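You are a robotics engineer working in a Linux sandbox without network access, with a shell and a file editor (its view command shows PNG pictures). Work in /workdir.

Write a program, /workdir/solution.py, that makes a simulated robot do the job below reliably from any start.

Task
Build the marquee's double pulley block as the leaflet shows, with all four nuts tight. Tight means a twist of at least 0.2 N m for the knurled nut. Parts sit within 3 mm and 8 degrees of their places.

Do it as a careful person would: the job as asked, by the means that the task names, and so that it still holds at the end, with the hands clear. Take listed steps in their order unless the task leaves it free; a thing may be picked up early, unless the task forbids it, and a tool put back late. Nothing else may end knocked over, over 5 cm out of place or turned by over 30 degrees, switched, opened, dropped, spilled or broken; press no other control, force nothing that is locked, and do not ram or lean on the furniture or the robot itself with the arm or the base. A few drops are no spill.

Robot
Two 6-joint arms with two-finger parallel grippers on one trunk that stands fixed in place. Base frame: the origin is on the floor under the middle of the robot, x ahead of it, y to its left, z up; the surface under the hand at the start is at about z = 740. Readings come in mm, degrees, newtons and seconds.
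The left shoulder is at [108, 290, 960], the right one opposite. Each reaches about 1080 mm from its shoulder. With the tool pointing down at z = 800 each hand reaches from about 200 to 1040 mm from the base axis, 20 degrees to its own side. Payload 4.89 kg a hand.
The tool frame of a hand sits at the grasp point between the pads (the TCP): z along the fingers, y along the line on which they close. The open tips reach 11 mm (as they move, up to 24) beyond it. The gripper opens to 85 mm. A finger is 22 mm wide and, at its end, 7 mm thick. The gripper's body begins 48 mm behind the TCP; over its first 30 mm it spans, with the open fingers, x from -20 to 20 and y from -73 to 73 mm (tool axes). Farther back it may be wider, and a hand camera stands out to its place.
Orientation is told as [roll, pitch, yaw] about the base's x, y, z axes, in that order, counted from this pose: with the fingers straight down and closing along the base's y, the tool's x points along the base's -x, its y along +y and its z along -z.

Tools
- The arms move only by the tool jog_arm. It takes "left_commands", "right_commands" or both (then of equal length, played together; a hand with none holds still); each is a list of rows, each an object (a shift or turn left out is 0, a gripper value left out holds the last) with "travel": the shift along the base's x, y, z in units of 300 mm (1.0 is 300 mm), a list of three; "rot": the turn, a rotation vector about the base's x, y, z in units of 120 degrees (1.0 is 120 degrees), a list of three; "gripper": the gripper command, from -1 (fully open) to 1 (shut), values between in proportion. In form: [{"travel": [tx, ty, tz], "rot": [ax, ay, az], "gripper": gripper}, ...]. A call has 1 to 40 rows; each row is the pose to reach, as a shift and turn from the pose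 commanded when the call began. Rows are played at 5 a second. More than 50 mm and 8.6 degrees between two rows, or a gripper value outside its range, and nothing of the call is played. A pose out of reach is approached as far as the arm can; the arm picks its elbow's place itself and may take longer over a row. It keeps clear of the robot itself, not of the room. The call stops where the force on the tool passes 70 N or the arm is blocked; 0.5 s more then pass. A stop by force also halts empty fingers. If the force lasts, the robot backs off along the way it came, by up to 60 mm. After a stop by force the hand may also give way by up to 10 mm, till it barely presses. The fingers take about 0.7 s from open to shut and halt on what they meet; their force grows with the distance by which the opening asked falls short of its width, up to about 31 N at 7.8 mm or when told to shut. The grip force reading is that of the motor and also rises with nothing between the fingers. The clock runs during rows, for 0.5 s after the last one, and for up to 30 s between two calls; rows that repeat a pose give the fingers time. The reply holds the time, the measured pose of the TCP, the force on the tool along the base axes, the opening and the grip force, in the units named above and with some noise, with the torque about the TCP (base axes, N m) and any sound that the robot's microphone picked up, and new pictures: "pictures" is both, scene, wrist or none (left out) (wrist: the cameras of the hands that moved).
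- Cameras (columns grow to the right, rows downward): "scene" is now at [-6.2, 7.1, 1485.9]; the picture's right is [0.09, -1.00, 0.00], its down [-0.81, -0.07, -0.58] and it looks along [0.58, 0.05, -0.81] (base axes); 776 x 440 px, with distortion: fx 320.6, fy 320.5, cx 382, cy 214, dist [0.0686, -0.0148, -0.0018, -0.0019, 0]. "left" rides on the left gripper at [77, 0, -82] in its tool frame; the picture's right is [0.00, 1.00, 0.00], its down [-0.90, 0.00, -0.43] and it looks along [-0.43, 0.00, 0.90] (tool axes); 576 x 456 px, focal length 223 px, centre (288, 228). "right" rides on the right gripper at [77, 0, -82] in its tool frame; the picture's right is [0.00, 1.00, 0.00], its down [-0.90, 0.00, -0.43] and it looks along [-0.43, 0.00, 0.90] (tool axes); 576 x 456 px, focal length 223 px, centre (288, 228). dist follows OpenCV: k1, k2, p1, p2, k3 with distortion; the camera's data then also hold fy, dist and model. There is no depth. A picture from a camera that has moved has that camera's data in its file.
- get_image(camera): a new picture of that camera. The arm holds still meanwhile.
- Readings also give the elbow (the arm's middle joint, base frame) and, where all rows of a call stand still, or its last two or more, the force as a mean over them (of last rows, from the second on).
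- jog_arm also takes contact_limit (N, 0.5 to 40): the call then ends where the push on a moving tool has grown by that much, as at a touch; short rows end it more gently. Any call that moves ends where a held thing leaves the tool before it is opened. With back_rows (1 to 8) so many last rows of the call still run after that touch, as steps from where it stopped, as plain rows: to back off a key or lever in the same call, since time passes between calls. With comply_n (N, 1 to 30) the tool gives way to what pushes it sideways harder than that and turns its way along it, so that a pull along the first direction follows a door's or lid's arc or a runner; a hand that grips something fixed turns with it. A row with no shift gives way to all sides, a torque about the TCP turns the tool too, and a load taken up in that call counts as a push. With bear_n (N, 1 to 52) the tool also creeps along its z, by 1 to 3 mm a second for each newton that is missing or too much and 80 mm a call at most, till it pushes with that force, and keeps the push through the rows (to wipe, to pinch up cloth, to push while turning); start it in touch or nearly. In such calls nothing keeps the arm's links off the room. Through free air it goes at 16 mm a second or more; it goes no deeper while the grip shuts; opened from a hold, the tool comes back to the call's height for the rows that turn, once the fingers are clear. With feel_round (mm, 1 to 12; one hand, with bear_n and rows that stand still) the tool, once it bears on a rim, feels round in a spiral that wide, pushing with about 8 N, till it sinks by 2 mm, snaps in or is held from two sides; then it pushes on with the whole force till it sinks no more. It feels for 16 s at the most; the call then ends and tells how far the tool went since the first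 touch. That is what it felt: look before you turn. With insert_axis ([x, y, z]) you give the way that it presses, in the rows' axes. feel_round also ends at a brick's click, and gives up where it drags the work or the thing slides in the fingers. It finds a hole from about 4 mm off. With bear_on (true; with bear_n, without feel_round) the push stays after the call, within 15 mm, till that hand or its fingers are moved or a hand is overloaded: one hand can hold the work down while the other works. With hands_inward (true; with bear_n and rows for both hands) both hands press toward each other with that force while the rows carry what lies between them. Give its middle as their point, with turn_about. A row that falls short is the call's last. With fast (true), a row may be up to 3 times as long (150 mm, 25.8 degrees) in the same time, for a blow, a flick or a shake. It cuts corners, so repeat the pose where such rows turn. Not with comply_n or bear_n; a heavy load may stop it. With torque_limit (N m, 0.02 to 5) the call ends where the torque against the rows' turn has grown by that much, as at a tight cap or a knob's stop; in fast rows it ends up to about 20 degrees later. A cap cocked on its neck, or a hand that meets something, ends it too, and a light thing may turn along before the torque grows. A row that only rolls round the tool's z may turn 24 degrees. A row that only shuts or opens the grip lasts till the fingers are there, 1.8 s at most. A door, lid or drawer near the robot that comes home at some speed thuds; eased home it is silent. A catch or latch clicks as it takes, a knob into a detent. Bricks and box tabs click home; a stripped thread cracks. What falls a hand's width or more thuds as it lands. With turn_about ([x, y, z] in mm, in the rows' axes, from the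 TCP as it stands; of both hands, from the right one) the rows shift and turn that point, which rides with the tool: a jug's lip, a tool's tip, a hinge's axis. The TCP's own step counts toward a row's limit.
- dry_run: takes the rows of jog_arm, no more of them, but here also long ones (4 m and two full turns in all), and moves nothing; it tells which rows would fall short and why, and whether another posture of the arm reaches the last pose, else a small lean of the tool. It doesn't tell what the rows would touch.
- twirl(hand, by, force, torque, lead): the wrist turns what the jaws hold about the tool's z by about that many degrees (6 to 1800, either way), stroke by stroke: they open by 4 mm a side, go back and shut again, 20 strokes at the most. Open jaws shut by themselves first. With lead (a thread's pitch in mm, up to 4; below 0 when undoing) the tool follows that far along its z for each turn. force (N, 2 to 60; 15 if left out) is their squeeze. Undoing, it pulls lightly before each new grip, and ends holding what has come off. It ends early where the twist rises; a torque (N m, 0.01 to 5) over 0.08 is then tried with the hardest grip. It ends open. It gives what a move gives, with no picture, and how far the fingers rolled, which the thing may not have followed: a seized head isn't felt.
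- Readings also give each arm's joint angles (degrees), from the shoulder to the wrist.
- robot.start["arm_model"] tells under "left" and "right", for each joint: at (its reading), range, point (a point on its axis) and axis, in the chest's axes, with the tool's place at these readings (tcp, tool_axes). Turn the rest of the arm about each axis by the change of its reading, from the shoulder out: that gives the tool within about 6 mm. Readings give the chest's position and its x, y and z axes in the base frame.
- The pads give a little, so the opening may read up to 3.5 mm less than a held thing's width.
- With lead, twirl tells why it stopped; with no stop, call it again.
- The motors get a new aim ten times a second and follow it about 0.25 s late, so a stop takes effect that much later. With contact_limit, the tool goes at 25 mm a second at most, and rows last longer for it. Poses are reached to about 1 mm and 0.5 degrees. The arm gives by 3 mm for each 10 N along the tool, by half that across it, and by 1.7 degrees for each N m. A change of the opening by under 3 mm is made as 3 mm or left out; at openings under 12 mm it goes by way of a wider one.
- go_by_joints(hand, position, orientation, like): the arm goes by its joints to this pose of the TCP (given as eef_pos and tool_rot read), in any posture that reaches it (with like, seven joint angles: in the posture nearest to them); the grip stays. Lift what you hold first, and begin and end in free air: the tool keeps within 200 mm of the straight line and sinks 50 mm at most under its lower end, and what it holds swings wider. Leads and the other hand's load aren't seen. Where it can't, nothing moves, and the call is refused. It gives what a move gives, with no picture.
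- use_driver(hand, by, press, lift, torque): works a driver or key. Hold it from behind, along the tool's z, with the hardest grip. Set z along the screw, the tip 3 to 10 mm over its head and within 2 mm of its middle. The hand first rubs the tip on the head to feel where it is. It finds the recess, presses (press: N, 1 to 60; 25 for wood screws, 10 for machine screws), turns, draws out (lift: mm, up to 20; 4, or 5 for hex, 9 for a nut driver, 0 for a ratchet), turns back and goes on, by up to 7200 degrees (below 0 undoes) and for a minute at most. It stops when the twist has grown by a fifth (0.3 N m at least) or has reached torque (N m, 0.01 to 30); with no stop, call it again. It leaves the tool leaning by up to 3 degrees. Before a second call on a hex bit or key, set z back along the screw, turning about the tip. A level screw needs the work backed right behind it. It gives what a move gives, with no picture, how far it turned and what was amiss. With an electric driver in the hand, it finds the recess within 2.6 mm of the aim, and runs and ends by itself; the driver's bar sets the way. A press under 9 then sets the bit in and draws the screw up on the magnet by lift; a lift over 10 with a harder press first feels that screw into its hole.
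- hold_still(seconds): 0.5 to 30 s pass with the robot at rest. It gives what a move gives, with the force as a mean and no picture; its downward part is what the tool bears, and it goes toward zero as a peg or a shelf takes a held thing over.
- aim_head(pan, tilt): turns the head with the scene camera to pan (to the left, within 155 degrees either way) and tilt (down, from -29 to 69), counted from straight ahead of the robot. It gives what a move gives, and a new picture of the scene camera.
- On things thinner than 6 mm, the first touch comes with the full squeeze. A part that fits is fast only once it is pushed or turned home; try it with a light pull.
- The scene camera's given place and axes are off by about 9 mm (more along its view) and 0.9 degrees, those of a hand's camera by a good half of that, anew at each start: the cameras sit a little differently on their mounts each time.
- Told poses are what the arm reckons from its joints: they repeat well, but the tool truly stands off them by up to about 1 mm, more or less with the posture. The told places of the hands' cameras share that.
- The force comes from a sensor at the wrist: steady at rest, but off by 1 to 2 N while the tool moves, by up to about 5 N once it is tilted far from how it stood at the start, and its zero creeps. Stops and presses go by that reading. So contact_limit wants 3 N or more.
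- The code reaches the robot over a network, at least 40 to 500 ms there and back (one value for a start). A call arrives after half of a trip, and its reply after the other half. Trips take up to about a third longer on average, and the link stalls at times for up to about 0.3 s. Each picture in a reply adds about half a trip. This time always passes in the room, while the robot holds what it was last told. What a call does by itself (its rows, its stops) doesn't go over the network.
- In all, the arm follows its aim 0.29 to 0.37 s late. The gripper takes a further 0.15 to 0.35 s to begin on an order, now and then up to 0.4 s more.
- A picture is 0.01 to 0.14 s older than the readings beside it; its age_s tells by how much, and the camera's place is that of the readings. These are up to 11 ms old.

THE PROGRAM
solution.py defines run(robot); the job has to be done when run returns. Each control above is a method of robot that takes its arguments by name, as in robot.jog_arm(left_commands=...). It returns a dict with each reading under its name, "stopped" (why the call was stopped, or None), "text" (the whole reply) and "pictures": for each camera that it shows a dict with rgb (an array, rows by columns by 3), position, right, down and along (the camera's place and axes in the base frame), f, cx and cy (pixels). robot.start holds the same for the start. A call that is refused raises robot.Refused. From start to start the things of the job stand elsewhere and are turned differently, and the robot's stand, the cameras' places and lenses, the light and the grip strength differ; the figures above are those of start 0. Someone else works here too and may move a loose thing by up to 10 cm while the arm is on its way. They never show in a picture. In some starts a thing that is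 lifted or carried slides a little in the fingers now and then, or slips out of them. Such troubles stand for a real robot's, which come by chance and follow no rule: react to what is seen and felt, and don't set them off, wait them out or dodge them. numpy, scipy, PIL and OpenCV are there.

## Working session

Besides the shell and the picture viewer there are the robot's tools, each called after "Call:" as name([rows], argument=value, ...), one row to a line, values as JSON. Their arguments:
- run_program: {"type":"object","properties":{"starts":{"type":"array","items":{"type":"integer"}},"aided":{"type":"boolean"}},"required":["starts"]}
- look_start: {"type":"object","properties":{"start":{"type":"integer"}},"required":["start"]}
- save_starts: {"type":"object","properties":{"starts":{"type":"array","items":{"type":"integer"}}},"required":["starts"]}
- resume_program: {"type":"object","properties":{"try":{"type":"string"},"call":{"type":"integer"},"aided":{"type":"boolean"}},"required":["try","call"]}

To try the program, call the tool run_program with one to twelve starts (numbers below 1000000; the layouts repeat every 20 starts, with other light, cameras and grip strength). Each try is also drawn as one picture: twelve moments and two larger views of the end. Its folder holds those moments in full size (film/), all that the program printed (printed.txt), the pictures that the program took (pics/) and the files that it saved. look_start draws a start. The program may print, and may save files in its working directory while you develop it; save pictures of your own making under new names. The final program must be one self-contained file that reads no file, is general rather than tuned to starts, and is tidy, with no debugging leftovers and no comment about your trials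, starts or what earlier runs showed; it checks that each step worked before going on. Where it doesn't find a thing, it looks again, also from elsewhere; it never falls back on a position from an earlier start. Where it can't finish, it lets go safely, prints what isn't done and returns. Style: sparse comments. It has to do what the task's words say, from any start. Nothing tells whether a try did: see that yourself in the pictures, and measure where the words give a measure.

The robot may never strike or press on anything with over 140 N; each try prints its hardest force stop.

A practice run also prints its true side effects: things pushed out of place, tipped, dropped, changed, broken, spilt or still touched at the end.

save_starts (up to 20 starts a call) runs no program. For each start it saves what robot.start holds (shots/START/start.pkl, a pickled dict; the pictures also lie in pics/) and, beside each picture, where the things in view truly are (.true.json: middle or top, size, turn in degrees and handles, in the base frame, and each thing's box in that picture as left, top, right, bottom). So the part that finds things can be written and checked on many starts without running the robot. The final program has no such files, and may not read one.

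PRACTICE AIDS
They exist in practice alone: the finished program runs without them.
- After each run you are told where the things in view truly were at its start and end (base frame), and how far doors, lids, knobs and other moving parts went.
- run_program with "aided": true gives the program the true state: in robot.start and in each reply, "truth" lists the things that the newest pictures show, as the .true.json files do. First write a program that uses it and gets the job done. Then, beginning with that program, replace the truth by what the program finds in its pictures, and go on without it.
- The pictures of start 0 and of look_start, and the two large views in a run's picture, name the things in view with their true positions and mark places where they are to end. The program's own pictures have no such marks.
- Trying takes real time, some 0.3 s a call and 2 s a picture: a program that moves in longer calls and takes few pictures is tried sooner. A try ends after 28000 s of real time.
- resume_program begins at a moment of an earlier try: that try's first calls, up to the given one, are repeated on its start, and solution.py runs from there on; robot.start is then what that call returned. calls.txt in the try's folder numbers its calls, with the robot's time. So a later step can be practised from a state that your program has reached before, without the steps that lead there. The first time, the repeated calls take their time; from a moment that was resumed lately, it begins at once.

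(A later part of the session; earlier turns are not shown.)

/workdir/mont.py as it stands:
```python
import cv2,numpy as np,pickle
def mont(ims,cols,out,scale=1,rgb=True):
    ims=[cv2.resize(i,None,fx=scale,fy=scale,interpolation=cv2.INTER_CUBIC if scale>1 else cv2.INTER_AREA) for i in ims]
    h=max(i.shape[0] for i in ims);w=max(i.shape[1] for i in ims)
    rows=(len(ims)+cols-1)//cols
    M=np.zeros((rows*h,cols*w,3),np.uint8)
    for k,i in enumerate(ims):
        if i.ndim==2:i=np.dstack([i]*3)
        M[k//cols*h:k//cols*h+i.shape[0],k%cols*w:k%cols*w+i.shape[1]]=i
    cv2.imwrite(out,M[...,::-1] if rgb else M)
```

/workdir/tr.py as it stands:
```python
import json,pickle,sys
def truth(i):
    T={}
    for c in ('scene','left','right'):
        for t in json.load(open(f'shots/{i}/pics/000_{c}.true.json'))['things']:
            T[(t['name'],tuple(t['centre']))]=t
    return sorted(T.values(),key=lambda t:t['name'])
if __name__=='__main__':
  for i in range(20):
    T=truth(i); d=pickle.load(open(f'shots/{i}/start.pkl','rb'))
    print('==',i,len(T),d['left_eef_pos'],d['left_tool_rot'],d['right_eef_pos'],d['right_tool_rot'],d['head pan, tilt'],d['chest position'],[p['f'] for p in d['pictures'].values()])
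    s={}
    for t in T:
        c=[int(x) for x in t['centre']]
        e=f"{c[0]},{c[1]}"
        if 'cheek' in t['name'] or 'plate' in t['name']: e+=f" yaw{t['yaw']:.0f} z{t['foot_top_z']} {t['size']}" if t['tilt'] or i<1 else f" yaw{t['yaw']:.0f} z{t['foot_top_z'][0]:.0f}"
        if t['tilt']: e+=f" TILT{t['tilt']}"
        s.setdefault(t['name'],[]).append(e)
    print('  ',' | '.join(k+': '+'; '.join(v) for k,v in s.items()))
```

```bash
cd /workdir && ls && cat src/a_shapes.py src/b_view.py
```

```text
__pycache__
cal004.pkl
dev.py
geo.py
mont.py
off.py
pics
rec.py
runs
shots
solution.py
src
start0
t1.py
t2.py
t3.py
t4.py
tr.py
"""Builds the double pulley block of the leaflet. Units: mm, degrees, N, N m."""
import cv2
import numpy as np
from scipy import fft, ndimage
from scipy.spatial.transform import Rotation

TABLE_Z = 740.0
BOLTS = (-55.0, 0.0, 57.0, 109.0)
BOLT_R, BOLT_TOP = 3.9, 77.0
DOWN = np.diag([-1.0, 1.0, -1.0, 1.0])
CAMERA_AT = np.array([77.0, 0.0, -82.0])
OPPONENT = np.array([[0.3, 0.5, 0.2], [1, -1, 0], [0.5, 0.5, -1]], np.float32)


# ---------------------------------------------------------------- geometry

def frame(at=(0, 0, 0), yaw=0.0, pitch=0.0, roll=0.0):
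    pose = np.eye(4)
    pose[:3, :3] = Rotation.from_euler("xyz", [roll, pitch, yaw], degrees=True).as_matrix()
    pose[:3, 3] = at
    return pose


def nudge(step):
    pose = frame(step[:3])
    pose[:3, :3] = Rotation.from_rotvec(step[3:], degrees=True).as_matrix()
    return pose


def as_step(pose):
    return np.r_[pose[:3, 3], Rotation.from_matrix(pose[:3, :3]).as_rotvec(degrees=True)]


def inverse(pose):
    return np.linalg.inv(pose)


def carry(pose, points):
    return np.asarray(points, float) @ pose[:3, :3].T + pose[:3, 3]


def raised(pose, dz):
    return frame((0, 0, dz)) @ pose


def yaw_of(pose):
    return np.degrees(np.arctan2(-pose[0, 1], pose[1, 1]))


def tilt_of(pose):
    return np.degrees(np.arccos(min(1.0, abs(pose[2, 2]))))


def apart(a, b):
    return np.linalg.norm(a[:2, 3] - b[:2, 3])


def wrap(angle):
    return (angle + 180.0) % 360.0 - 180.0


def arc(x, r, z, angles):
    """Edge samples, as rows of a point and its tangent."""
    c, s = np.cos(angles), np.sin(angles)
    return np.c_[x + r * c, r * s, z + 0 * c, -s, c, 0 * c]


def circle(x, r, z, n):
    return arc(x, r, z, np.arange(n) * 2 * np.pi / n)


def segment(a, b, n):
    a, b = np.array(a, float), np.array(b, float)
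    points = a + np.linspace(0.04, 0.96, n)[:, None] * (b - a)
    return np.c_[points, np.tile((b - a) / np.linalg.norm(b - a), (n, 1))]


class Kind:
    """A flat part: the hull of some discs (x, radius) on its x axis, with holes."""

    def __init__(self, name, discs, holes, height):
        self.name, self.discs, self.holes, self.height = name, np.array(discs, float), holes, height
        self.round = len(discs) == 1
        self.radius = self.discs[:, 1].max()
        self.span = (abs(self.discs[:, 0]) + self.discs[:, 1]).max()
        outline = [circle(0, self.radius, height, 36)] if self.round else self._outline()
        self.rims = np.vstack(outline + [circle(x, r, height, 24 if self.round else 14) for x, r in holes])

    def _outline(self):
        ends = np.linspace(-1.3, 1.3, 14)
        parts = [arc(*self.discs[0], self.height, np.pi + ends), arc(*self.discs[-1], self.height, ends)]
        for (xa, ra), (xb, rb) in zip(self.discs, self.discs[1:]):
            c = (ra - rb) / (xb - xa)
            for s in np.sqrt(1 - c * c) * np.array([1, -1]):
                parts.append(segment((xa + ra * c, ra * s, self.height), (xb + rb * c, rb * s, self.height), 20))
        return parts

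    def half_width(self, x):
        return np.interp(x, *self.discs.T)

    def outside(self, points):
        """Distance of points in the part's frame from its outline, below 0 within."""
        x = np.clip(points[..., 0], self.discs[0, 0], self.discs[-1, 0])
        return np.hypot(points[..., 0] - x, points[..., 1]) - self.half_width(x)

    def face(self):
        """Points well within the top face."""
        if self.round:
            return circle(0, (self.radius + self.holes[0][1]) / 2, self.height, 24)[:, :3]
        x = np.linspace(self.discs[0, 0] + 12, self.discs[-1, 0], 24)
        return np.c_[x, (self.half_width(x) - 6) * (-1) ** np.arange(24), self.height + 0 * x]


CHEEK_OUTLINE = [(-55, 18), (0, 31), (109, 16)]
BASE = Kind("bolted cheek", CHEEK_OUTLINE, [], 12.0)
CHEEK = Kind("drilled cheek", CHEEK_OUTLINE, [(x, 4.2) for x in BOLTS], 12.0)
PLATE = Kind("eye plate", [(-95, 20), (0, 31), (109, 16)], [(-95, 11), *zip(BOLTS, (4.4, 8.4, 8.4, 4.4))], 4.0)
SLEEVE = Kind("axle sleeve", [(0, 7.8)], [(0, 4.2)], 36.2)
LARGE = Kind("large sheave", [(0, 28)], [(0, 8.15)], 15.5)
SMALL = Kind("small sheave", [(0, 20)], [(0, 8.15)], 15.5)
SPACER = Kind("spacer", [(0, 9.9)], [(0, 4.2)], 16.7)
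NUT = Kind("knurled nut", [(0, 13.1)], [(0, 4.1)], 15.0)
RINGS = (SLEEVE, LARGE, SMALL, SPACER, NUT)


class Thing:
    def __init__(self, kind, pose, score=0.0):
        self.kind, self.pose, self.score = kind, pose, score

    def edges(self, eye):
        """Edge samples in the base frame, as they show from the point eye."""
        rows = [self.kind.rims]
        if self.kind is BASE:
            eye = carry(inverse(self.pose), eye)
            for x in BOLTS:
                toward = np.arctan2(eye[1], eye[0] - x)
                spread = np.arccos(min(1.0, BOLT_R / np.hypot(eye[1], eye[0] - x)))
                for px, py in arc(x, BOLT_R, 0, toward + np.array([spread, -spread]))[:, :2]:
                    rows += [segment((px, py, 18), (px, py, 62), 8), segment((px, py, 63), (px, py, 75), 6)]
                rows.append(arc(x, 3.2, BOLT_TOP, toward + np.pi + np.linspace(-1, 1, 6)))
        rows = np.vstack(rows)
        return carry(self.pose, rows[:, :3]), rows[:, 3:] @ self.pose[:3, :3].T

    def distance(self, points):
        """Rough distance of base frame points from the solid, below 0 within."""
        p = carry(inverse(self.pose), points)
        z = p[..., 2]
        d = np.maximum(self.kind.outside(p), np.maximum(-z, z - self.kind.height))
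        if self.kind is BASE:
            for x in BOLTS:
                d = np.minimum(d, np.maximum(np.hypot(p[..., 0] - x, p[..., 1]) - BOLT_R, z - BOLT_TOP))
        return d


def tip_reach(width):
    """How far the finger tips stand beyond the TCP at this opening."""
    return np.sqrt(57.15 ** 2 - (width / 2 - 5.5) ** 2) - 32.6


# ---------------------------------------------------------------- pictures

class View:
    """A picture of a hand camera. Its pose follows the arm's present camera mount."""

    def __init__(self, arm, picture):
        self.arm, self.tool, self.width = arm, arm.pose.copy(), arm.width
        self.told = frame(carry(self.tool, CAMERA_AT))
        axes = np.array([picture["right"], picture["down"], picture["along"]]).T
        self.told[:3, :3] = Rotation.from_matrix(axes).as_matrix()
        self.f = picture["f"]
        self.centre = np.array([picture["cx"], picture["cy"]]) - 0.5
        self.rgb = cv2.GaussianBlur(np.asarray(picture["rgb"], np.float32), (0, 0), 0.7)
        self.colour = self.rgb @ OPPONENT.T
        self.clear = self._beside_hand()
        r, g, b = self.rgb[self.clear > 0].T
        green = (g > 1.08 * r) & (g > 1.08 * b)
        self.table = np.percentile(np.c_[r, g, b][green], 60, axis=0) if green.sum() > 500 else np.array([85, 120, 85.])

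    @property
    def pose(self):
        return self.told @ self.arm.mount

    def project(self, points):
        p = carry(inverse(self.pose), points)
        return p[..., :2] / np.maximum(p[..., 2:], 1.0) * self.f + self.centre

    def _beside_hand(self):
        clear = np.zeros(self.rgb.shape[:2], np.uint8)
        clear[1:-1, 1:-1] = 1
        y, tip = self.width / 2, tip_reach(self.width)
        pad = [(11, y, tip), (11, y + 8, tip), (11, y, tip - 40), (8, y + 14, tip - 20), (8, y + 14, tip - 40)]
        link = [(14, y + 2, tip - 38), (14, y + 28, tip - 46), (20, 8, -64), (14, 73, -55), (20, y + 2, tip - 46)]
        body = [(10, 0, -48), (10, 73, -48), (40, 0, -80), (40, 73, -80)]
        for corners in (pad, link, body):
            for side in (1, -1):
                points = np.vstack([np.array(corners) * (sx, side, 1) for sx in (1, -1)])
                outline = cv2.convexHull(self.project(carry(self.tool, points)).round().astype(np.int32))
                cv2.fillConvexPoly(clear, outline, 0)
        return cv2.erode(clear, np.ones((5, 5), np.uint8))

    @staticmethod
    def read(image, pixels, how=cv2.INTER_LINEAR):
        grid = np.clip(pixels, -9, 9999).astype(np.float32)
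        if grid.ndim == 2:
            return cv2.remap(image, grid[None], None, how)[0]
        return cv2.remap(image, grid, None, how)

    def shows(self, points):
        return self.read(self.clear, self.project(points), cv2.INTER_NEAREST) > 0

    def tint(self, points):
        """Brightness, redness and blueness at these points, as logarithms over the table's."""
        r, g, b = np.moveaxis(np.log((self.read(self.rgb, self.project(points)) + 4) / (self.table + 4)), -1, 0)
        return np.stack([g, r - g, b - g], -1)

    def edge_field(self, grid):
        """Edge directions over a grid of points, as doubled angles of a length up to 1."""
        plan = self.read(self.colour, self.project(grid))
        gx = cv2.Sobel(plan, -1, 0, 1, scale=0.125)
        gy = cv2.Sobel(plan, -1, 1, 0, scale=0.125)
        floor = 1.0 + 0.025 * cv2.blur(plan[..., 0], (5, 5))
        field = ((gx + 1j * gy) ** 2).sum(-1) / ((gx * gx + gy * gy).sum(-1) + floor ** 2)
        return field * ndimage.minimum_filter(self.shows(grid), 3)


def level_grid(centre, half, z, cell):
    steps = np.arange(-int(half / cell), int(half / cell) + 1) * cell
    x, y = np.meshgrid(centre[0] + steps, centre[1] + steps, indexing="ij")
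    return np.stack([x, y, z + 0 * x], -1)


def match(view, kind, centre, reach, foot, yaws=None, most=6):
    """The best matches of a level part's edges within reach of a point, its foot at that height."""
    cell = 0.8 if kind.radius < 15 else 1.2 if kind.round else 3.0
    border = int(kind.span / cell) + 2
    grid = level_grid(centre, reach + border * cell, foot + kind.height, cell)
    size = (fft.next_fast_len(len(grid)),) * 2
    spectrum = fft.fft2(view.edge_field(grid).astype(np.complex64), size)
    if yaws is None:
        yaws = [0.0] if kind.round else np.arange(0.0, 360.0, 4.0)
    scores = []
    for yaw in yaws:
        spots = (carry(frame(yaw=yaw), kind.rims[:, :3])[:, :2] / cell).round().astype(int)
        ways = -((kind.rims[:, 3] + 1j * kind.rims[:, 4]) * np.exp(1j * np.radians(yaw))) ** 2
        template = np.zeros(size, np.complex64)
        np.add.at(template, tuple(spots.T), ways / len(ways))
        score = fft.ifft2(spectrum * fft.fft2(template).conj()).real
        scores.append(score[border:len(grid) - border, border:len(grid) - border])
    best, turn = np.max(scores, 0), np.argmax(scores, 0)
    peaks = np.argwhere((best == ndimage.maximum_filter(best, int(2 * kind.radius / cell))) & (best > 0.2))
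    peaks = sorted(map(tuple, peaks), key=lambda p: -best[p])[:most]
    return [Thing(kind, frame((*grid[i + border, j + border, :2], foot), yaws[turn[i, j]]), best[i, j])
            for i, j in peaks]


class Trace:
    """The edges of a thing as measured in one view, sought within some pixels of where they should be."""

    def __init__(self, view, thing, within, others=()):
        self.view, self.thing, self.within = view, thing, within
        eye = view.pose[:3, 3]
        points, tangents = thing.edges(eye)
        shown = view.shows(points)
        blockers = list(others) + [thing] * (thing.kind is BASE)
        if blockers:
            ways = (eye - points) / np.linalg.norm(eye - points, axis=1, keepdims=True)
            rays = points[:, None] + ways[:, None] * np.arange(2.0, 120.0, 2.0)[:, None]
            for other in blockers:
                shown &= other.distance(rays).min(1) > -0.3
        self.share = shown.mean()
        if not shown.any():
            shown[0] = True
        points, tangents = points[shown], tangents[shown]
        pixels = view.project(points)
        along = view.project(points + 0.1 * tangents) - pixels
        along /= np.linalg.norm(along, axis=1, keepdims=True) + 1e-9
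        self.normals = np.c_[-along[:, 1], along[:, 0]]
        steps = np.arange(-within - 1, within + 1.01, 0.5)
        line = pixels[:, None] + steps[:, None] * self.normals[:, None]
        profile = sum(view.read(view.colour, line + k * along[:, None], cv2.INTER_CUBIC) for k in (-0.7, 0, 0.7)) / 3
        slope = np.linalg.norm(profile[:, 2:] - profile[:, :-2], axis=2)
        steps, middle = steps[2:-2], slope[:, 1:-1]
        peaks = middle * ((middle >= slope[:, :-2]) & (middle > slope[:, 2:]))
        i, k = np.arange(len(points)), (np.sqrt(peaks) * np.exp(-0.6 * (steps / within) ** 2)).argmax(1)
        a, b, c = slope[i, k], slope[i, k + 1], slope[i, k + 2]
        offset = steps[k] + np.clip(0.25 * (a - c) / np.minimum(a - 2 * b + c, -1e-6), -0.5, 0.5)
        floor = 1.0 + 0.02 * abs(profile[..., 0]).mean(1)
        self.weights = np.clip(peaks[i, k] / floor / 2 - 0.5, 0, 1) * (self.share > 0)
        self.found = pixels + offset[:, None] * self.normals
        self.points = carry(inverse(thing.pose), points)

    def misses(self):
        return ((self.found - self.view.project(carry(self.thing.pose, self.points))) * self.normals).sum(1)

    def quality(self):
        return np.mean((abs(self.misses()) < 0.9) & (self.weights > 0.1))

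    def slopes(self):
        """How the edges shift in the picture with a nudge of the thing, and with one of the camera."""
        to_camera = inverse(self.view.pose) @ self.thing.pose
        p = carry(to_camera, self.points)
        depth = np.maximum(p[:, 2:], 1.0)
        g = np.c_[self.normals, -(self.normals * p[:, :2] / depth).sum(1)] * self.view.f / depth
        h = g @ to_camera[:3, :3]
        return np.c_[h, np.radians(np.cross(self.points, h))], -np.c_[g, np.radians(np.cross(p, g))]

    def trust(self, misses):
        return self.weights / (1 + (4 * misses / self.within) ** 2) / (0.4 * self.within) ** 2


LYING = (30, 30, 0.5, 0.05, 0.05, 20)
STANDING = (30, 30, 0.05, 0.01, 0.01, 0.01)
LOOSE = (30, 30, 20, 15, 15, 20)


def refine(thing, views, freedom, others=(), ranges=(4, 3, 2, 1.5, 1.5)):
    """A copy of the thing fitted to the edges; freedom is the spread allowed along and about its axes."""
    fitted = Thing(thing.kind, thing.pose.copy())
    stiffness = 1 / np.square(np.array(freedom, float))
    for within in ranges:
        traces = [Trace(view, fitted, within, others) for view in views]
        for _ in range(2):
            lhs, rhs = np.diag(stiffness), -stiffness * as_step(inverse(thing.pose) @ fitted.pose)
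            for trace in traces:
                misses, slopes = trace.misses(), trace.slopes()[0]
                weighted = slopes.T * trace.trust(misses)
                lhs, rhs = lhs + weighted @ slopes, rhs + weighted @ misses
            fitted.pose = fitted.pose @ nudge(np.linalg.solve(lhs, rhs))
    fitted.share = max(trace.share for trace in traces)
    fitted.score = np.average([t.quality() for t in traces], weights=[t.share + 1e-6 for t in traces])
    return fitted
```

```bash
cd /workdir && cat src/c_find.py src/d_arm.py rec.py off.py
```

```text
# ---------------------------------------------------------------- finding things

def coloured_like(view, thing):
    points = carry(thing.pose, thing.kind.face())
    points = points[view.shows(points)]
    if len(points) < 6:
        return False
    bright, red, blue = view.tint(points).T
    grey = (red > 0.08) & (red < 0.45) & (blue > -0.02)
    wood = (red > 0.42) & (red < 0.85) & (blue > -0.45) & (blue < 0.1)
    fits = {SLEEVE: grey & (bright > -0.4), SPACER: grey & (bright < -0.08), LARGE: grey & (bright > -0.15),
            SMALL: (red > 0.62) & (blue > -0.1), PLATE: grey, BASE: wood, CHEEK: wood,
            NUT: (red > 0.12) & (red < 0.8) & (blue < -0.3 + 1.6 * np.maximum(bright, 0))}
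    return fits[thing.kind].mean() > 0.65


def has_hole(view, ring):
    face = np.median(view.tint(carry(ring.pose, ring.kind.face())), 0)
    change = view.tint(carry(ring.pose, [[0, 0, ring.kind.height]]))[0] - face
    return change[0] < -0.3 or change[1] < -0.1


def covers(view, thing, ring):
    """Whether the ring's middle shows where the other thing does."""
    top, eye = carry(ring.pose, (0, 0, ring.kind.height)), view.pose[:3, 3]
    ray = top + np.arange(-60.0, 100.0, 1.5)[:, None] * (eye - top) / np.linalg.norm(eye - top)
    return thing.distance(ray).min() < 0.5


def seek(view, kind, centre, reach, foot, yaws=None, most=6):
    """The parts of one kind that a view shows near a point, best first."""
    found = []
    for rough in match(view, kind, centre, reach, foot, yaws, most):
        if rough.score < (0.5 if kind.round else 0.35) or not coloured_like(view, rough):
            continue
        if kind.round:
            thing = refine(rough, [view], STANDING, ranges=(2, 1.5, 1.5))
            good = has_hole(view, thing) and thing.score > 0.3 and thing.score + rough.score > 1.3
        else:
            thing = refine(rough, [view], (30, 30, 8, 0.5, 0.5, 20) if kind is BASE else LOOSE,
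                           ranges=(6, 4, 3, 2, 1.5, 1.5))
            good = thing.score > 0.7 and thing.share > 0.5
        if good:
            thing.score = (thing.score + rough.score) / 2 if kind.round else thing.score
            found.append(thing)
    return sorted(found, key=lambda t: -t.score)


def spot_all(view, table):
    eye = view.pose[:3, 3]
    reach = 1.15 * (eye[2] - table)
    centre = eye[:2] + 0.6 * reach * view.pose[:2, 2]
    found = [t for kind in (BASE, CHEEK, PLATE) + RINGS
             for t in seek(view, kind, centre, reach, table + 10 * (kind is PLATE), most=14 if kind.round else 4)]
    kept = []
    for thing in sorted(found, key=lambda t: -t.score - 0.01 * t.kind.radius - (not t.kind.round) - (t.kind is BASE)):
        if not any(covers(view, other, thing) for other in kept):
            kept.append(thing)
    return kept


def gather(sightings, within):
    """Groups (view, thing) pairs that are of the same part."""
    groups = []
    for view, thing in sorted(sightings, key=lambda s: -s[1].score):
        near = [g for g in groups if g[0][1].kind is thing.kind and apart(g[0][1].pose, thing.pose) < within]
        if near:
            min(near, key=lambda g: apart(g[0][1].pose, thing.pose)).append((view, thing))
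        else:
            groups.append([(view, thing)])
    return groups


def calibrate(arm, views):
    """Fits the camera's mount, the table's height and the parts' places to all the views at once."""
    sightings = [(view, thing) for view in views for thing in spot_all(view, arm.table)]
    groups = [g for g in gather(sightings, 24) if len(g) > 1]
    things = [Thing(g[0][1].kind, g[0][1].pose.copy()) for g in groups]
    traces = [[Trace(view, seen, 1.5) for view, seen in g] for g in groups]
    for thing, own in zip(things, traces):
        for trace in own:
            trace.thing = thing
    first = 7 + 3 * len(views)
    size = first + 6 * len(things)
    shifts = np.zeros(3 * len(views))
    for within in (60, 30, 12, 6, 3, 2, 1.5, 1.5, 1.5):
        if within <= 3:
            traces = [[Trace(t.view, t.thing, within) for t in own] for own in traces]
        lhs, rhs = np.eye(size) * 1e-2, np.zeros(size)

        def add(columns, slopes, misses, weights):
            lhs[np.ix_(columns, columns)] += (slopes.T * weights) @ slopes
            rhs[columns] += (slopes.T * weights) @ misses

        add(np.arange(7), np.eye(7), -np.r_[as_step(arm.mount), arm.table - TABLE_Z], [0.04] * 3 + [2] * 4)
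        add(np.r_[7:first], np.eye(len(shifts)), -shifts, 16.0)
        for i, (thing, own) in enumerate(zip(things, traces)):
            at = first + 6 * i
            for trace in own:
                misses, (by_thing, by_camera) = trace.misses(), trace.slopes()
                j = 7 + 3 * views.index(trace.view)
                add(np.r_[at:at + 6, 0:6, j:j + 3], np.c_[by_thing, by_camera, by_camera[:, :3]], misses,
                    0.2 * trace.trust(misses))
            if thing.kind.round or thing.kind is BASE:
                add([at + 2, 6], np.array([[1.0, -1.0]]), [arm.table - thing.pose[2, 3]], 10.0)
                add(np.r_[at + 3:at + 6], np.eye(3), [-np.degrees(thing.pose[2, 1]), np.degrees(thing.pose[2, 0]), 0],
                    [400, 400, 1e4 * thing.kind.round])
        step = np.linalg.solve(lhs, rhs)
        arm.mount, arm.table = arm.mount @ nudge(step[:6]), arm.table + step[6]
        shifts += step[7:first]
        for view, change in zip(views, step[7:first].reshape(-1, 3)):
            view.told = view.told @ frame(change)
        for thing, change in zip(things, step[first:].reshape(-1, 6)):
            thing.pose = thing.pose @ nudge(change)
    for thing, own in zip(things, traces):
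        thing.score = sum(trace.quality() > 0.7 for trace in own)
    return [thing for thing in things if thing.score >= 2]


# ---------------------------------------------------------------- arms

class Arm:
    def __init__(self, robot, name):
        self.robot, self.name = robot, name
        self.side = 1 if name == "left" else -1
        self.mount, self.table = np.eye(4), TABLE_Z
        self.note(robot.start)

    def note(self, reply):
        roll, pitch, yaw = reply[self.name + "_tool_rot"]
        self.pose = frame(reply[self.name + "_eef_pos"], yaw, pitch, roll) @ DOWN
        self.force = np.array(reply[self.name + "_contact_force"], float)
        self.moment = np.array(reply[self.name + "_moment"], float)
        self.width = reply[self.name + "_grip_width"]
        self.stopped = reply["stopped"]
        return reply

    def go(self, *poses, width=None, stride=45.0, rest=0, **options):
        """Moves in straight lines through the poses, then stands for rest rows. Gives the last reply."""
        path, last = [], self.pose
        for pose in poses:
            shift = pose[:3, 3] - last[:3, 3]
            turn = as_step(pose @ inverse(last))[3:]
            count = max(1, int(np.ceil(max(np.linalg.norm(shift) / stride, np.linalg.norm(turn) / 7.8))))
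            for part in np.arange(1, count + 1) / count:
                between = nudge(np.r_[0, 0, 0, part * turn]) @ last
                between[:3, 3] = last[:3, 3] + part * shift
                path.append(between)
            last = pose
        path += [last] * (rest if poses else max(rest, 1))
        while True:
            piece, path = (path, []) if len(path) <= 40 else (path[:32], path[32:])
            rows = [{"travel": ((pose - self.pose)[:3, 3] / 300).tolist(),
                     "rot": (as_step(pose @ inverse(self.pose))[3:] / 120).tolist()} for pose in piece]
            if width is not None:
                rows[0]["gripper"] = float(np.clip(1 - width / 42.5, -1, 1))
            given = {key: value for key, value in options.items() if key != "pictures" or not path}
            reply = self.note(self.robot.jog_arm(**{self.name + "_commands": rows}, **given))
            if self.stopped or not path:
                return reply

    def look(self, *poses, **options):
        if poses:
            self.go(*poses, rest=2, **options)
        return View(self, self.robot.get_image(camera=self.name)["pictures"][self.name])


# dev only: logs every call of the robot
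import pickle,time,numpy as np
LOG=open('log.txt','a',buffering=1)
np.set_printoptions(suppress=True,precision=2,linewidth=200)
def log(*a):print(*[round(float(x),2) if isinstance(x,(float,np.floating)) else x for x in a],file=LOG)
class Rec:
    def __init__(s,robot,n=0):
        s._r=robot;s.start=robot.start;s.Refused=robot.Refused;s.n=n;s.t0=time.time();s.f=open('calls.pkl','wb')
    def __getattr__(s,name):
        def call(**kw):
            s.n+=1
            r=getattr(s._r,name)(**kw)
            d={k:v for k,v in r.items() if k!='pictures'}
            pickle.dump((s.n,name,kw,d),s.f);s.f.flush()
            if name=='get_image':log(f'  #{s.n} pic',kw['camera']);return r
            h='left' if 'left_commands' in kw or kw.get('hand')=='left' else 'right'
            rows=kw.get(h+'_commands');o={k:v for k,v in kw.items() if 'commands' not in k}
            extra=[l for l in r['text'].split('\n') if not l.startswith(('time','left_','right_','chest','head','left joints','right joints','truth'))]
            log(f"  #{s.n} {r.get('time')}s/{time.time()-s.t0:.0f} {name[:5]} {h[0]}",len(rows) if rows else '',np.array(rows[-1].get('travel',[0,0,0]))*300 if rows else '',o or '','->',r[h+'_eef_pos'],r[h+'_tool_rot'],'F',r[h+'_contact_force'],'M',r[h+'_moment'],'w',r[h+'_grip_width'],r[h+'_gripper_force'],r['stopped'] or '',extra or '')
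            return r
        return call
import glob,pickle,sys
exec(''.join(open(f).read() for f in sorted(glob.glob('/workdir/src/*.py'))))
from tr import truth
from mont import mont
np.set_printoptions(suppress=True,precision=2,linewidth=200)
KINDS={k.name:k for k in RINGS+(BASE,CHEEK,PLATE)}
class FA:
    def __init__(s,name):s.name=name;s.mount=np.eye(4)
def mkview(arm,r):
    n=arm.name;a=r[n+'_tool_rot'];arm.pose=frame(r[n+'_eef_pos'],a[2],a[1],a[0])@DOWN;arm.width=r[n+'_grip_width']
    v=View(arm,r['pictures'][n]);v.raw=r['pictures'][n]['rgb'];return v
def oldview(arm,f):
    d=pickle.load(open(f,'rb'));arm.pose=frame(d['p']);arm.pose[:3,:3]=d['R'];arm.width=d['w']
    v=View(arm,d['r']['pictures'][arm.name]);v.raw=d['r']['pictures'][arm.name]['rgb'];return v
def true_things(st):
    out=[]
    for t in truth(st%20):
        k=KINDS[t['name']];M=frame((*t['centre'][:2],756 if k is PLATE else 740),t['yaw'])
        if not k.round:M=M@frame((-5 if k is PLATE else -26,0,0))
        out.append(Thing(k,M))
    return out
def draw(v,things,s=2,label=True):
    im=cv2.resize(v.raw,None,fx=s,fy=s,interpolation=cv2.INTER_CUBIC)
    for t in things:
        u=(v.project(t.edges(v.pose[:3,3])[0])+.5)*s-.5
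        for p in u.round().astype(int):
            if 0<=p[0]<im.shape[1] and 0<=p[1]<im.shape[0]:im[p[1],p[0]]=(0,255,255)
        if label:cv2.putText(im,f'{t.kind.name[:6]} {t.score:.2f}',tuple(int(a) for a in np.clip(u[0],-999,9999)),0,.4,(255,255,0))
    return im
import json,os
def load_calls(d):
    f=open(d+'/calls.pkl','rb');out=[]
    while True:
        try:out.append(pickle.load(f))
        except EOFError:return out
def run_views(d,mounts={}):
    """views of a try by call number"""
    files=[f for f in sorted(glob.glob(d+'/pics/*.png'),key=lambda f:int(os.path.basename(f).split('_')[0])) if not os.path.basename(f).startswith('000')]
    arms={n:FA(n) for n in('left','right')};V={};last=None
    for n,m in mounts.items():arms[n].mount=nudge(np.array(m))
    calls=load_calls(d)
    files=files[len(files)-sum(c[1]=='get_image' for c in calls):]
    for n,name,kw,r in calls:
        if name=='get_image':
            f=files.pop(0)
            if kw['camera']=='scene' or last is None:continue
            p=json.load(open(f[:-3]+'json'));p['rgb']=cv2.imread(f)[...,::-1].copy()
            V[n]=mkview(arms[kw['camera']],dict(last,pictures={kw['camera']:p}))
        elif 'left_eef_pos' in r:last=r
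    return V
```

View /workdir/start0/pics/000_scene.png

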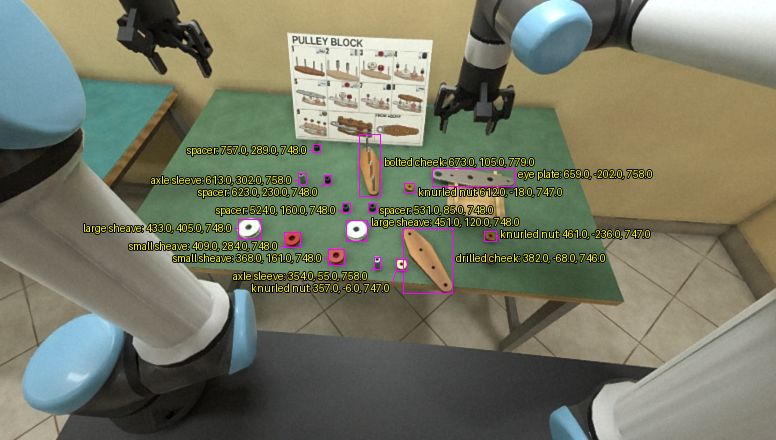

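```bash
cd /workdir && cat solution.py; cat t3.py; cat tr.py mont.py; ls runs runs/004_start0 | head -60; cut -c1-260 runs/005_start9/log.txt | tail -40
```

```text
import sys,glob,pickle
sys.path.insert(0,'/workdir')
exec(''.join(open(f).read() for f in sorted(glob.glob('/workdir/src/[a-d]*.py'))))
from rec import *
def save(v,tag):
    pickle.dump(dict(rgb=v.rgb.astype(np.uint8),tool=v.tool,told=v.told,mount=v.arm.mount,width=v.width),open(tag+'.pkl','wb'))
def run(robot):
    robot=Rec(robot)
    L=Arm(robot,'left');R=Arm(robot,'right')
    R.go(frame((400,-520,1020))@DOWN)
    V=[L.look(frame(p,*a)@DOWN) for p,a in(((580,380,930),(0,)),((580,120,930),(0,)),((500,120,885),(-80,0,20)),((340,120,930),(0,)),((500,160,885),(80,0,20)),((340,380,930),(0,)))]
    F=calibrate(L,V);log(as_step(L.mount),L.table,[(f.kind.name,f.pose[:3,3]) for f in F])
    base=[f for f in F if f.kind is BASE][0]
    # finger tips against the table
    L.go(frame((400,280,800))@DOWN)
    for w in (85,60,40,24):
        L.go(frame((400,280,L.table+tip_reach(w)+25))@DOWN,width=w,rest=3)
        L.go(frame((400,280,L.table+tip_reach(w)+4))@DOWN,rest=2)
        for k in range(4):
            L.go(raised(L.pose,-2),rest=2);log('tip',w,L.pose[2,3]-L.table-tip_reach(L.width),L.force[2])
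        L.go(raised(L.pose,25))
    L.go(raised(L.pose,100))
    for kind,bolt in((SLEEVE,1),(SPACER,0),(LARGE,1),(NUT,3)):
        t=min([f for f in F if f.kind is kind],key=lambda f:np.hypot(f.pose[0,3]-450,f.pose[1,3]-200))
        w=2*kind.radius
        v=L.look(frame((*t.pose[:2,3],880))@DOWN,width=w+14)
        t=seek(v,kind,t.pose[:2,3],120,L.table)[0:]and min(seek(v,kind,t.pose[:2,3],120,L.table),key=lambda f:apart(f.pose,t.pose))
        log(kind.name,t.pose[:3,3],t.score)
        g=frame((*t.pose[:2,3],L.table+tip_reach(w)+max(2.5,kind.height-16)))@DOWN
        L.go(raised(g,40));v2=L.look(g,stride=15)
        t2=refine(t,[v2],STANDING);t3=refine(t,[v2],(30,30,5,.01,.01,.01));t4=refine(t,[v,v2],(30,30,5,.01,.01,.01))
        log('near',t2.pose[:3,3],t2.score,t3.pose[:3,3],t4.pose[:3,3])
        grip=inverse(L.pose)@t2.pose;log('grip',grip[:3,3])
        L.go(width=0);L.go(raised(L.pose,100),stride=25,rest=2)
        def above(h,off=0):return frame(carry(base.pose,(BOLTS[bolt],0,77+h))+(0,off,0))@inverse(grip)
        L.go(above(25))
        for off in (0,.5,1,1.5,2.2):
            for k in range(2 if off==0 else 1):
                v=L.look(above(4,off),stride=10)
                h=refine(Thing(kind,v.tool@grip),[v],STANDING);h3=refine(Thing(kind,v.tool@grip),[v],(30,30,5,.01,.01,.01));grip=inverse(v.tool)@h.pose
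                base=refine(base,[v],LYING,[h])
                log('off',off,'grip',grip[:3,3],h.score,(inverse(v.tool)@h3.pose)[:3,3],'base',base.pose[:3,3],yaw_of(base.pose),base.score,base.share,'rel',h.pose[:3,3]-carry(base.pose,(BOLTS[bolt],0,77)))
            if kind is LARGE:L.go(raised(L.pose,-29),rest=1)
            L.go(raised(L.pose,-7),stride=1.5,rest=2);f=L.force[2]
            if f<3:L.go(raised(L.pose,-3),stride=1.5,rest=2)
            if L.force[2]<3:L.go(raised(L.pose,-3),stride=1.5,rest=2)
            L.go(raised(L.pose,14+29*(kind is LARGE)),stride=5)
        v=L.look(above(4),stride=10);base=refine(base,[v],LYING,[h]);L.go(above(4))
        if kind is NUT:
            L.go(raised(L.pose,-15),stride=1,contact_limit=3)
            for k in range(2):
                r=L.note(robot.twirl(hand='left',by=360,force=15,torque=0.3,lead=1.25));log(r['text']);L.look()
        else:
            L.go(raised(L.pose,-66),stride=5,contact_limit=5);L.go(raised(L.pose,-6),stride=1,contact_limit=3)
        L.go(width=w+10);L.go(raised(L.pose,100))
from off import *
import cProfile,pstats
a=FA('left');a.table=740.
v=oldview(a,'runs/004_start6/x_left_s2.pkl')
cProfile.run('F=spot_all(v,740.)','/tmp/p');pstats.Stats('/tmp/p').sort_stats('tottime').print_stats(8)
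print([(f.kind.name,round(float(f.score),2)) for f in F])
import json,pickle,sys
def truth(i):
    T={}
    for c in ('scene','left','right'):
        for t in json.load(open(f'shots/{i}/pics/000_{c}.true.json'))['things']:
            T[(t['name'],tuple(t['centre']))]=t
    return sorted(T.values(),key=lambda t:t['name'])
if __name__=='__main__':
  for i in range(20):
    T=truth(i); d=pickle.load(open(f'shots/{i}/start.pkl','rb'))
    print('==',i,len(T),d['left_eef_pos'],d['left_tool_rot'],d['right_eef_pos'],d['right_tool_rot'],d['head pan, tilt'],d['chest position'],[p['f'] for p in d['pictures'].values()])
    s={}
    for t in T:
        c=[int(x) for x in t['centre']]
        e=f"{c[0]},{c[1]}"
        if 'cheek' in t['name'] or 'plate' in t['name']: e+=f" yaw{t['yaw']:.0f} z{t['foot_top_z']} {t['size']}" if t['tilt'] or i<1 else f" yaw{t['yaw']:.0f} z{t['foot_top_z'][0]:.0f}"
        if t['tilt']: e+=f" TILT{t['tilt']}"
        s.setdefault(t['name'],[]).append(e)
    print('  ',' | '.join(k+': '+'; '.join(v) for k,v in s.items()))
import cv2,numpy as np,pickle
def mont(ims,cols,out,scale=1,rgb=True):
    ims=[cv2.resize(i,None,fx=scale,fy=scale,interpolation=cv2.INTER_CUBIC if scale>1 else cv2.INTER_AREA) for i in ims]
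    h=max(i.shape[0] for i in ims);w=max(i.shape[1] for i in ims)
    rows=(len(ims)+cols-1)//cols
    M=np.zeros((rows*h,cols*w,3),np.uint8)
    for k,i in enumerate(ims):
        if i.ndim==2:i=np.dstack([i]*3)
        M[k//cols*h:k//cols*h+i.shape[0],k%cols*w:k%cols*w+i.shape[1]]=i
    cv2.imwrite(out,M[...,::-1] if rgb else M)
runs:
002_start7
003_start0
004_start0
004_start1
004_start15
004_start17
004_start4
004_start6
005_start9

runs/004_start0:
calls.txt
film
film.png
pics
printed.txt
solution.py
x_left_c0.pkl
x_left_c1.pkl
x_left_c2.pkl
x_left_c3.pkl
x_left_c4.pkl
x_left_c5.pkl
x_left_s0.pkl
x_left_s1.pkl
x_left_s2.pkl
x_left_s3.pkl
x_right_c0.pkl
x_right_c1.pkl
x_right_c2.pkl
x_right_c3.pkl
x_right_c4.pkl
x_right_c5.pkl
x_right_s0.pkl
x_right_s1.pkl
x_right_s2.pkl
x_right_s3.pkl
right_mean force: [0.47, 0.28, -0.32]
right_moment: [-0.05, 0.07, 0.01]
right_grip_width: 85.3
right_gripper_force: 0.1
right_joint angles: [-38.6, -21.1, 0.0, 125.0, 103.9, 90.0, -38.5]
right_elbow: [-54.9, -319.1, 1356.9]
chest position: [-0.1, 0.0, 959.9]
chest axes: [[1.0, 0.0, 0.0], [0.0, 1.0, 0.0], [0.0, 0.0, 1.0]]
head pan, tilt: [-9.7, 58.3]
fingers rolled: 360.0
strokes: 4
  #221 pic left
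  #222 409.6s/523 twirl l   {'hand': 'left', 'by': 360, 'force': 15, 'torque': 0.3, 'lead': 1.25} -> [563.5, 245.9, 842.0] [1.4, -0.2, 0.0] F [-0.8, 0.0, 1.0] M [0.05, -0.13, 0.0] w 38.8 0.0  ['fingers rolled: 360.0', 'strokes: 4']
time: 409.6
left_eef_pos: [563.5, 245.9, 842.0]
left_tool_rot: [1.4, -0.2, 0.0]
left_contact_force: [-0.8, 0.0, 1.0]
left_mean force: [-0.86, -0.06, 1.41]
left_moment: [0.05, -0.13, 0.0]
left_grip_width: 38.8
left_gripper_force: 0.0
left_joint angles: [5.2, 19.2, 0.0, 115.9, 135.2, 91.4, 5.2]
left_elbow: [199.0, 400.0, 1361.1]
right_eef_pos: [399.5, -519.6, 1020.0]
right_tool_rot: [0.0, 0.0, -0.1]
right_contact_force: [0.4, 0.4, -0.3]
right_mean force: [0.45, 0.36, -0.3]
right_moment: [-0.04, 0.05, 0.01]
right_grip_width: 85.3
right_gripper_force: 0.1
right_joint angles: [-38.6, -21.1, 0.0, 125.0, 103.9, 90.0, -38.5]
right_elbow: [-54.9, -319.1, 1356.9]
chest position: [-0.1, 0.0, 959.9]
chest axes: [[1.0, 0.0, 0.0], [0.0, 1.0, 0.0], [0.0, 0.0, 1.0]]
head pan, tilt: [-9.7, 58.3]
fingers rolled: 360.0
strokes: 4
  #223 pic left
  #224 411.8s/526 jog_a l 1 [0. 0. 0.]  -> [563.6, 245.7, 841.2] [1.4, -0.2, 0.0] F [-0.6, -0.6, 1.8] M [0.12, -0.09, 0.01] w 35.6 0.1  
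  #225 413.3s/527 jog_a l 3 [  0.   0. 100.]  -> [563.2, 246.0, 942.0] [1.4, -0.3, 0.0] F [0.3, 0.2, 1.2] M [0.02, 0.02, -0.01] w 35.6 0.0  
```

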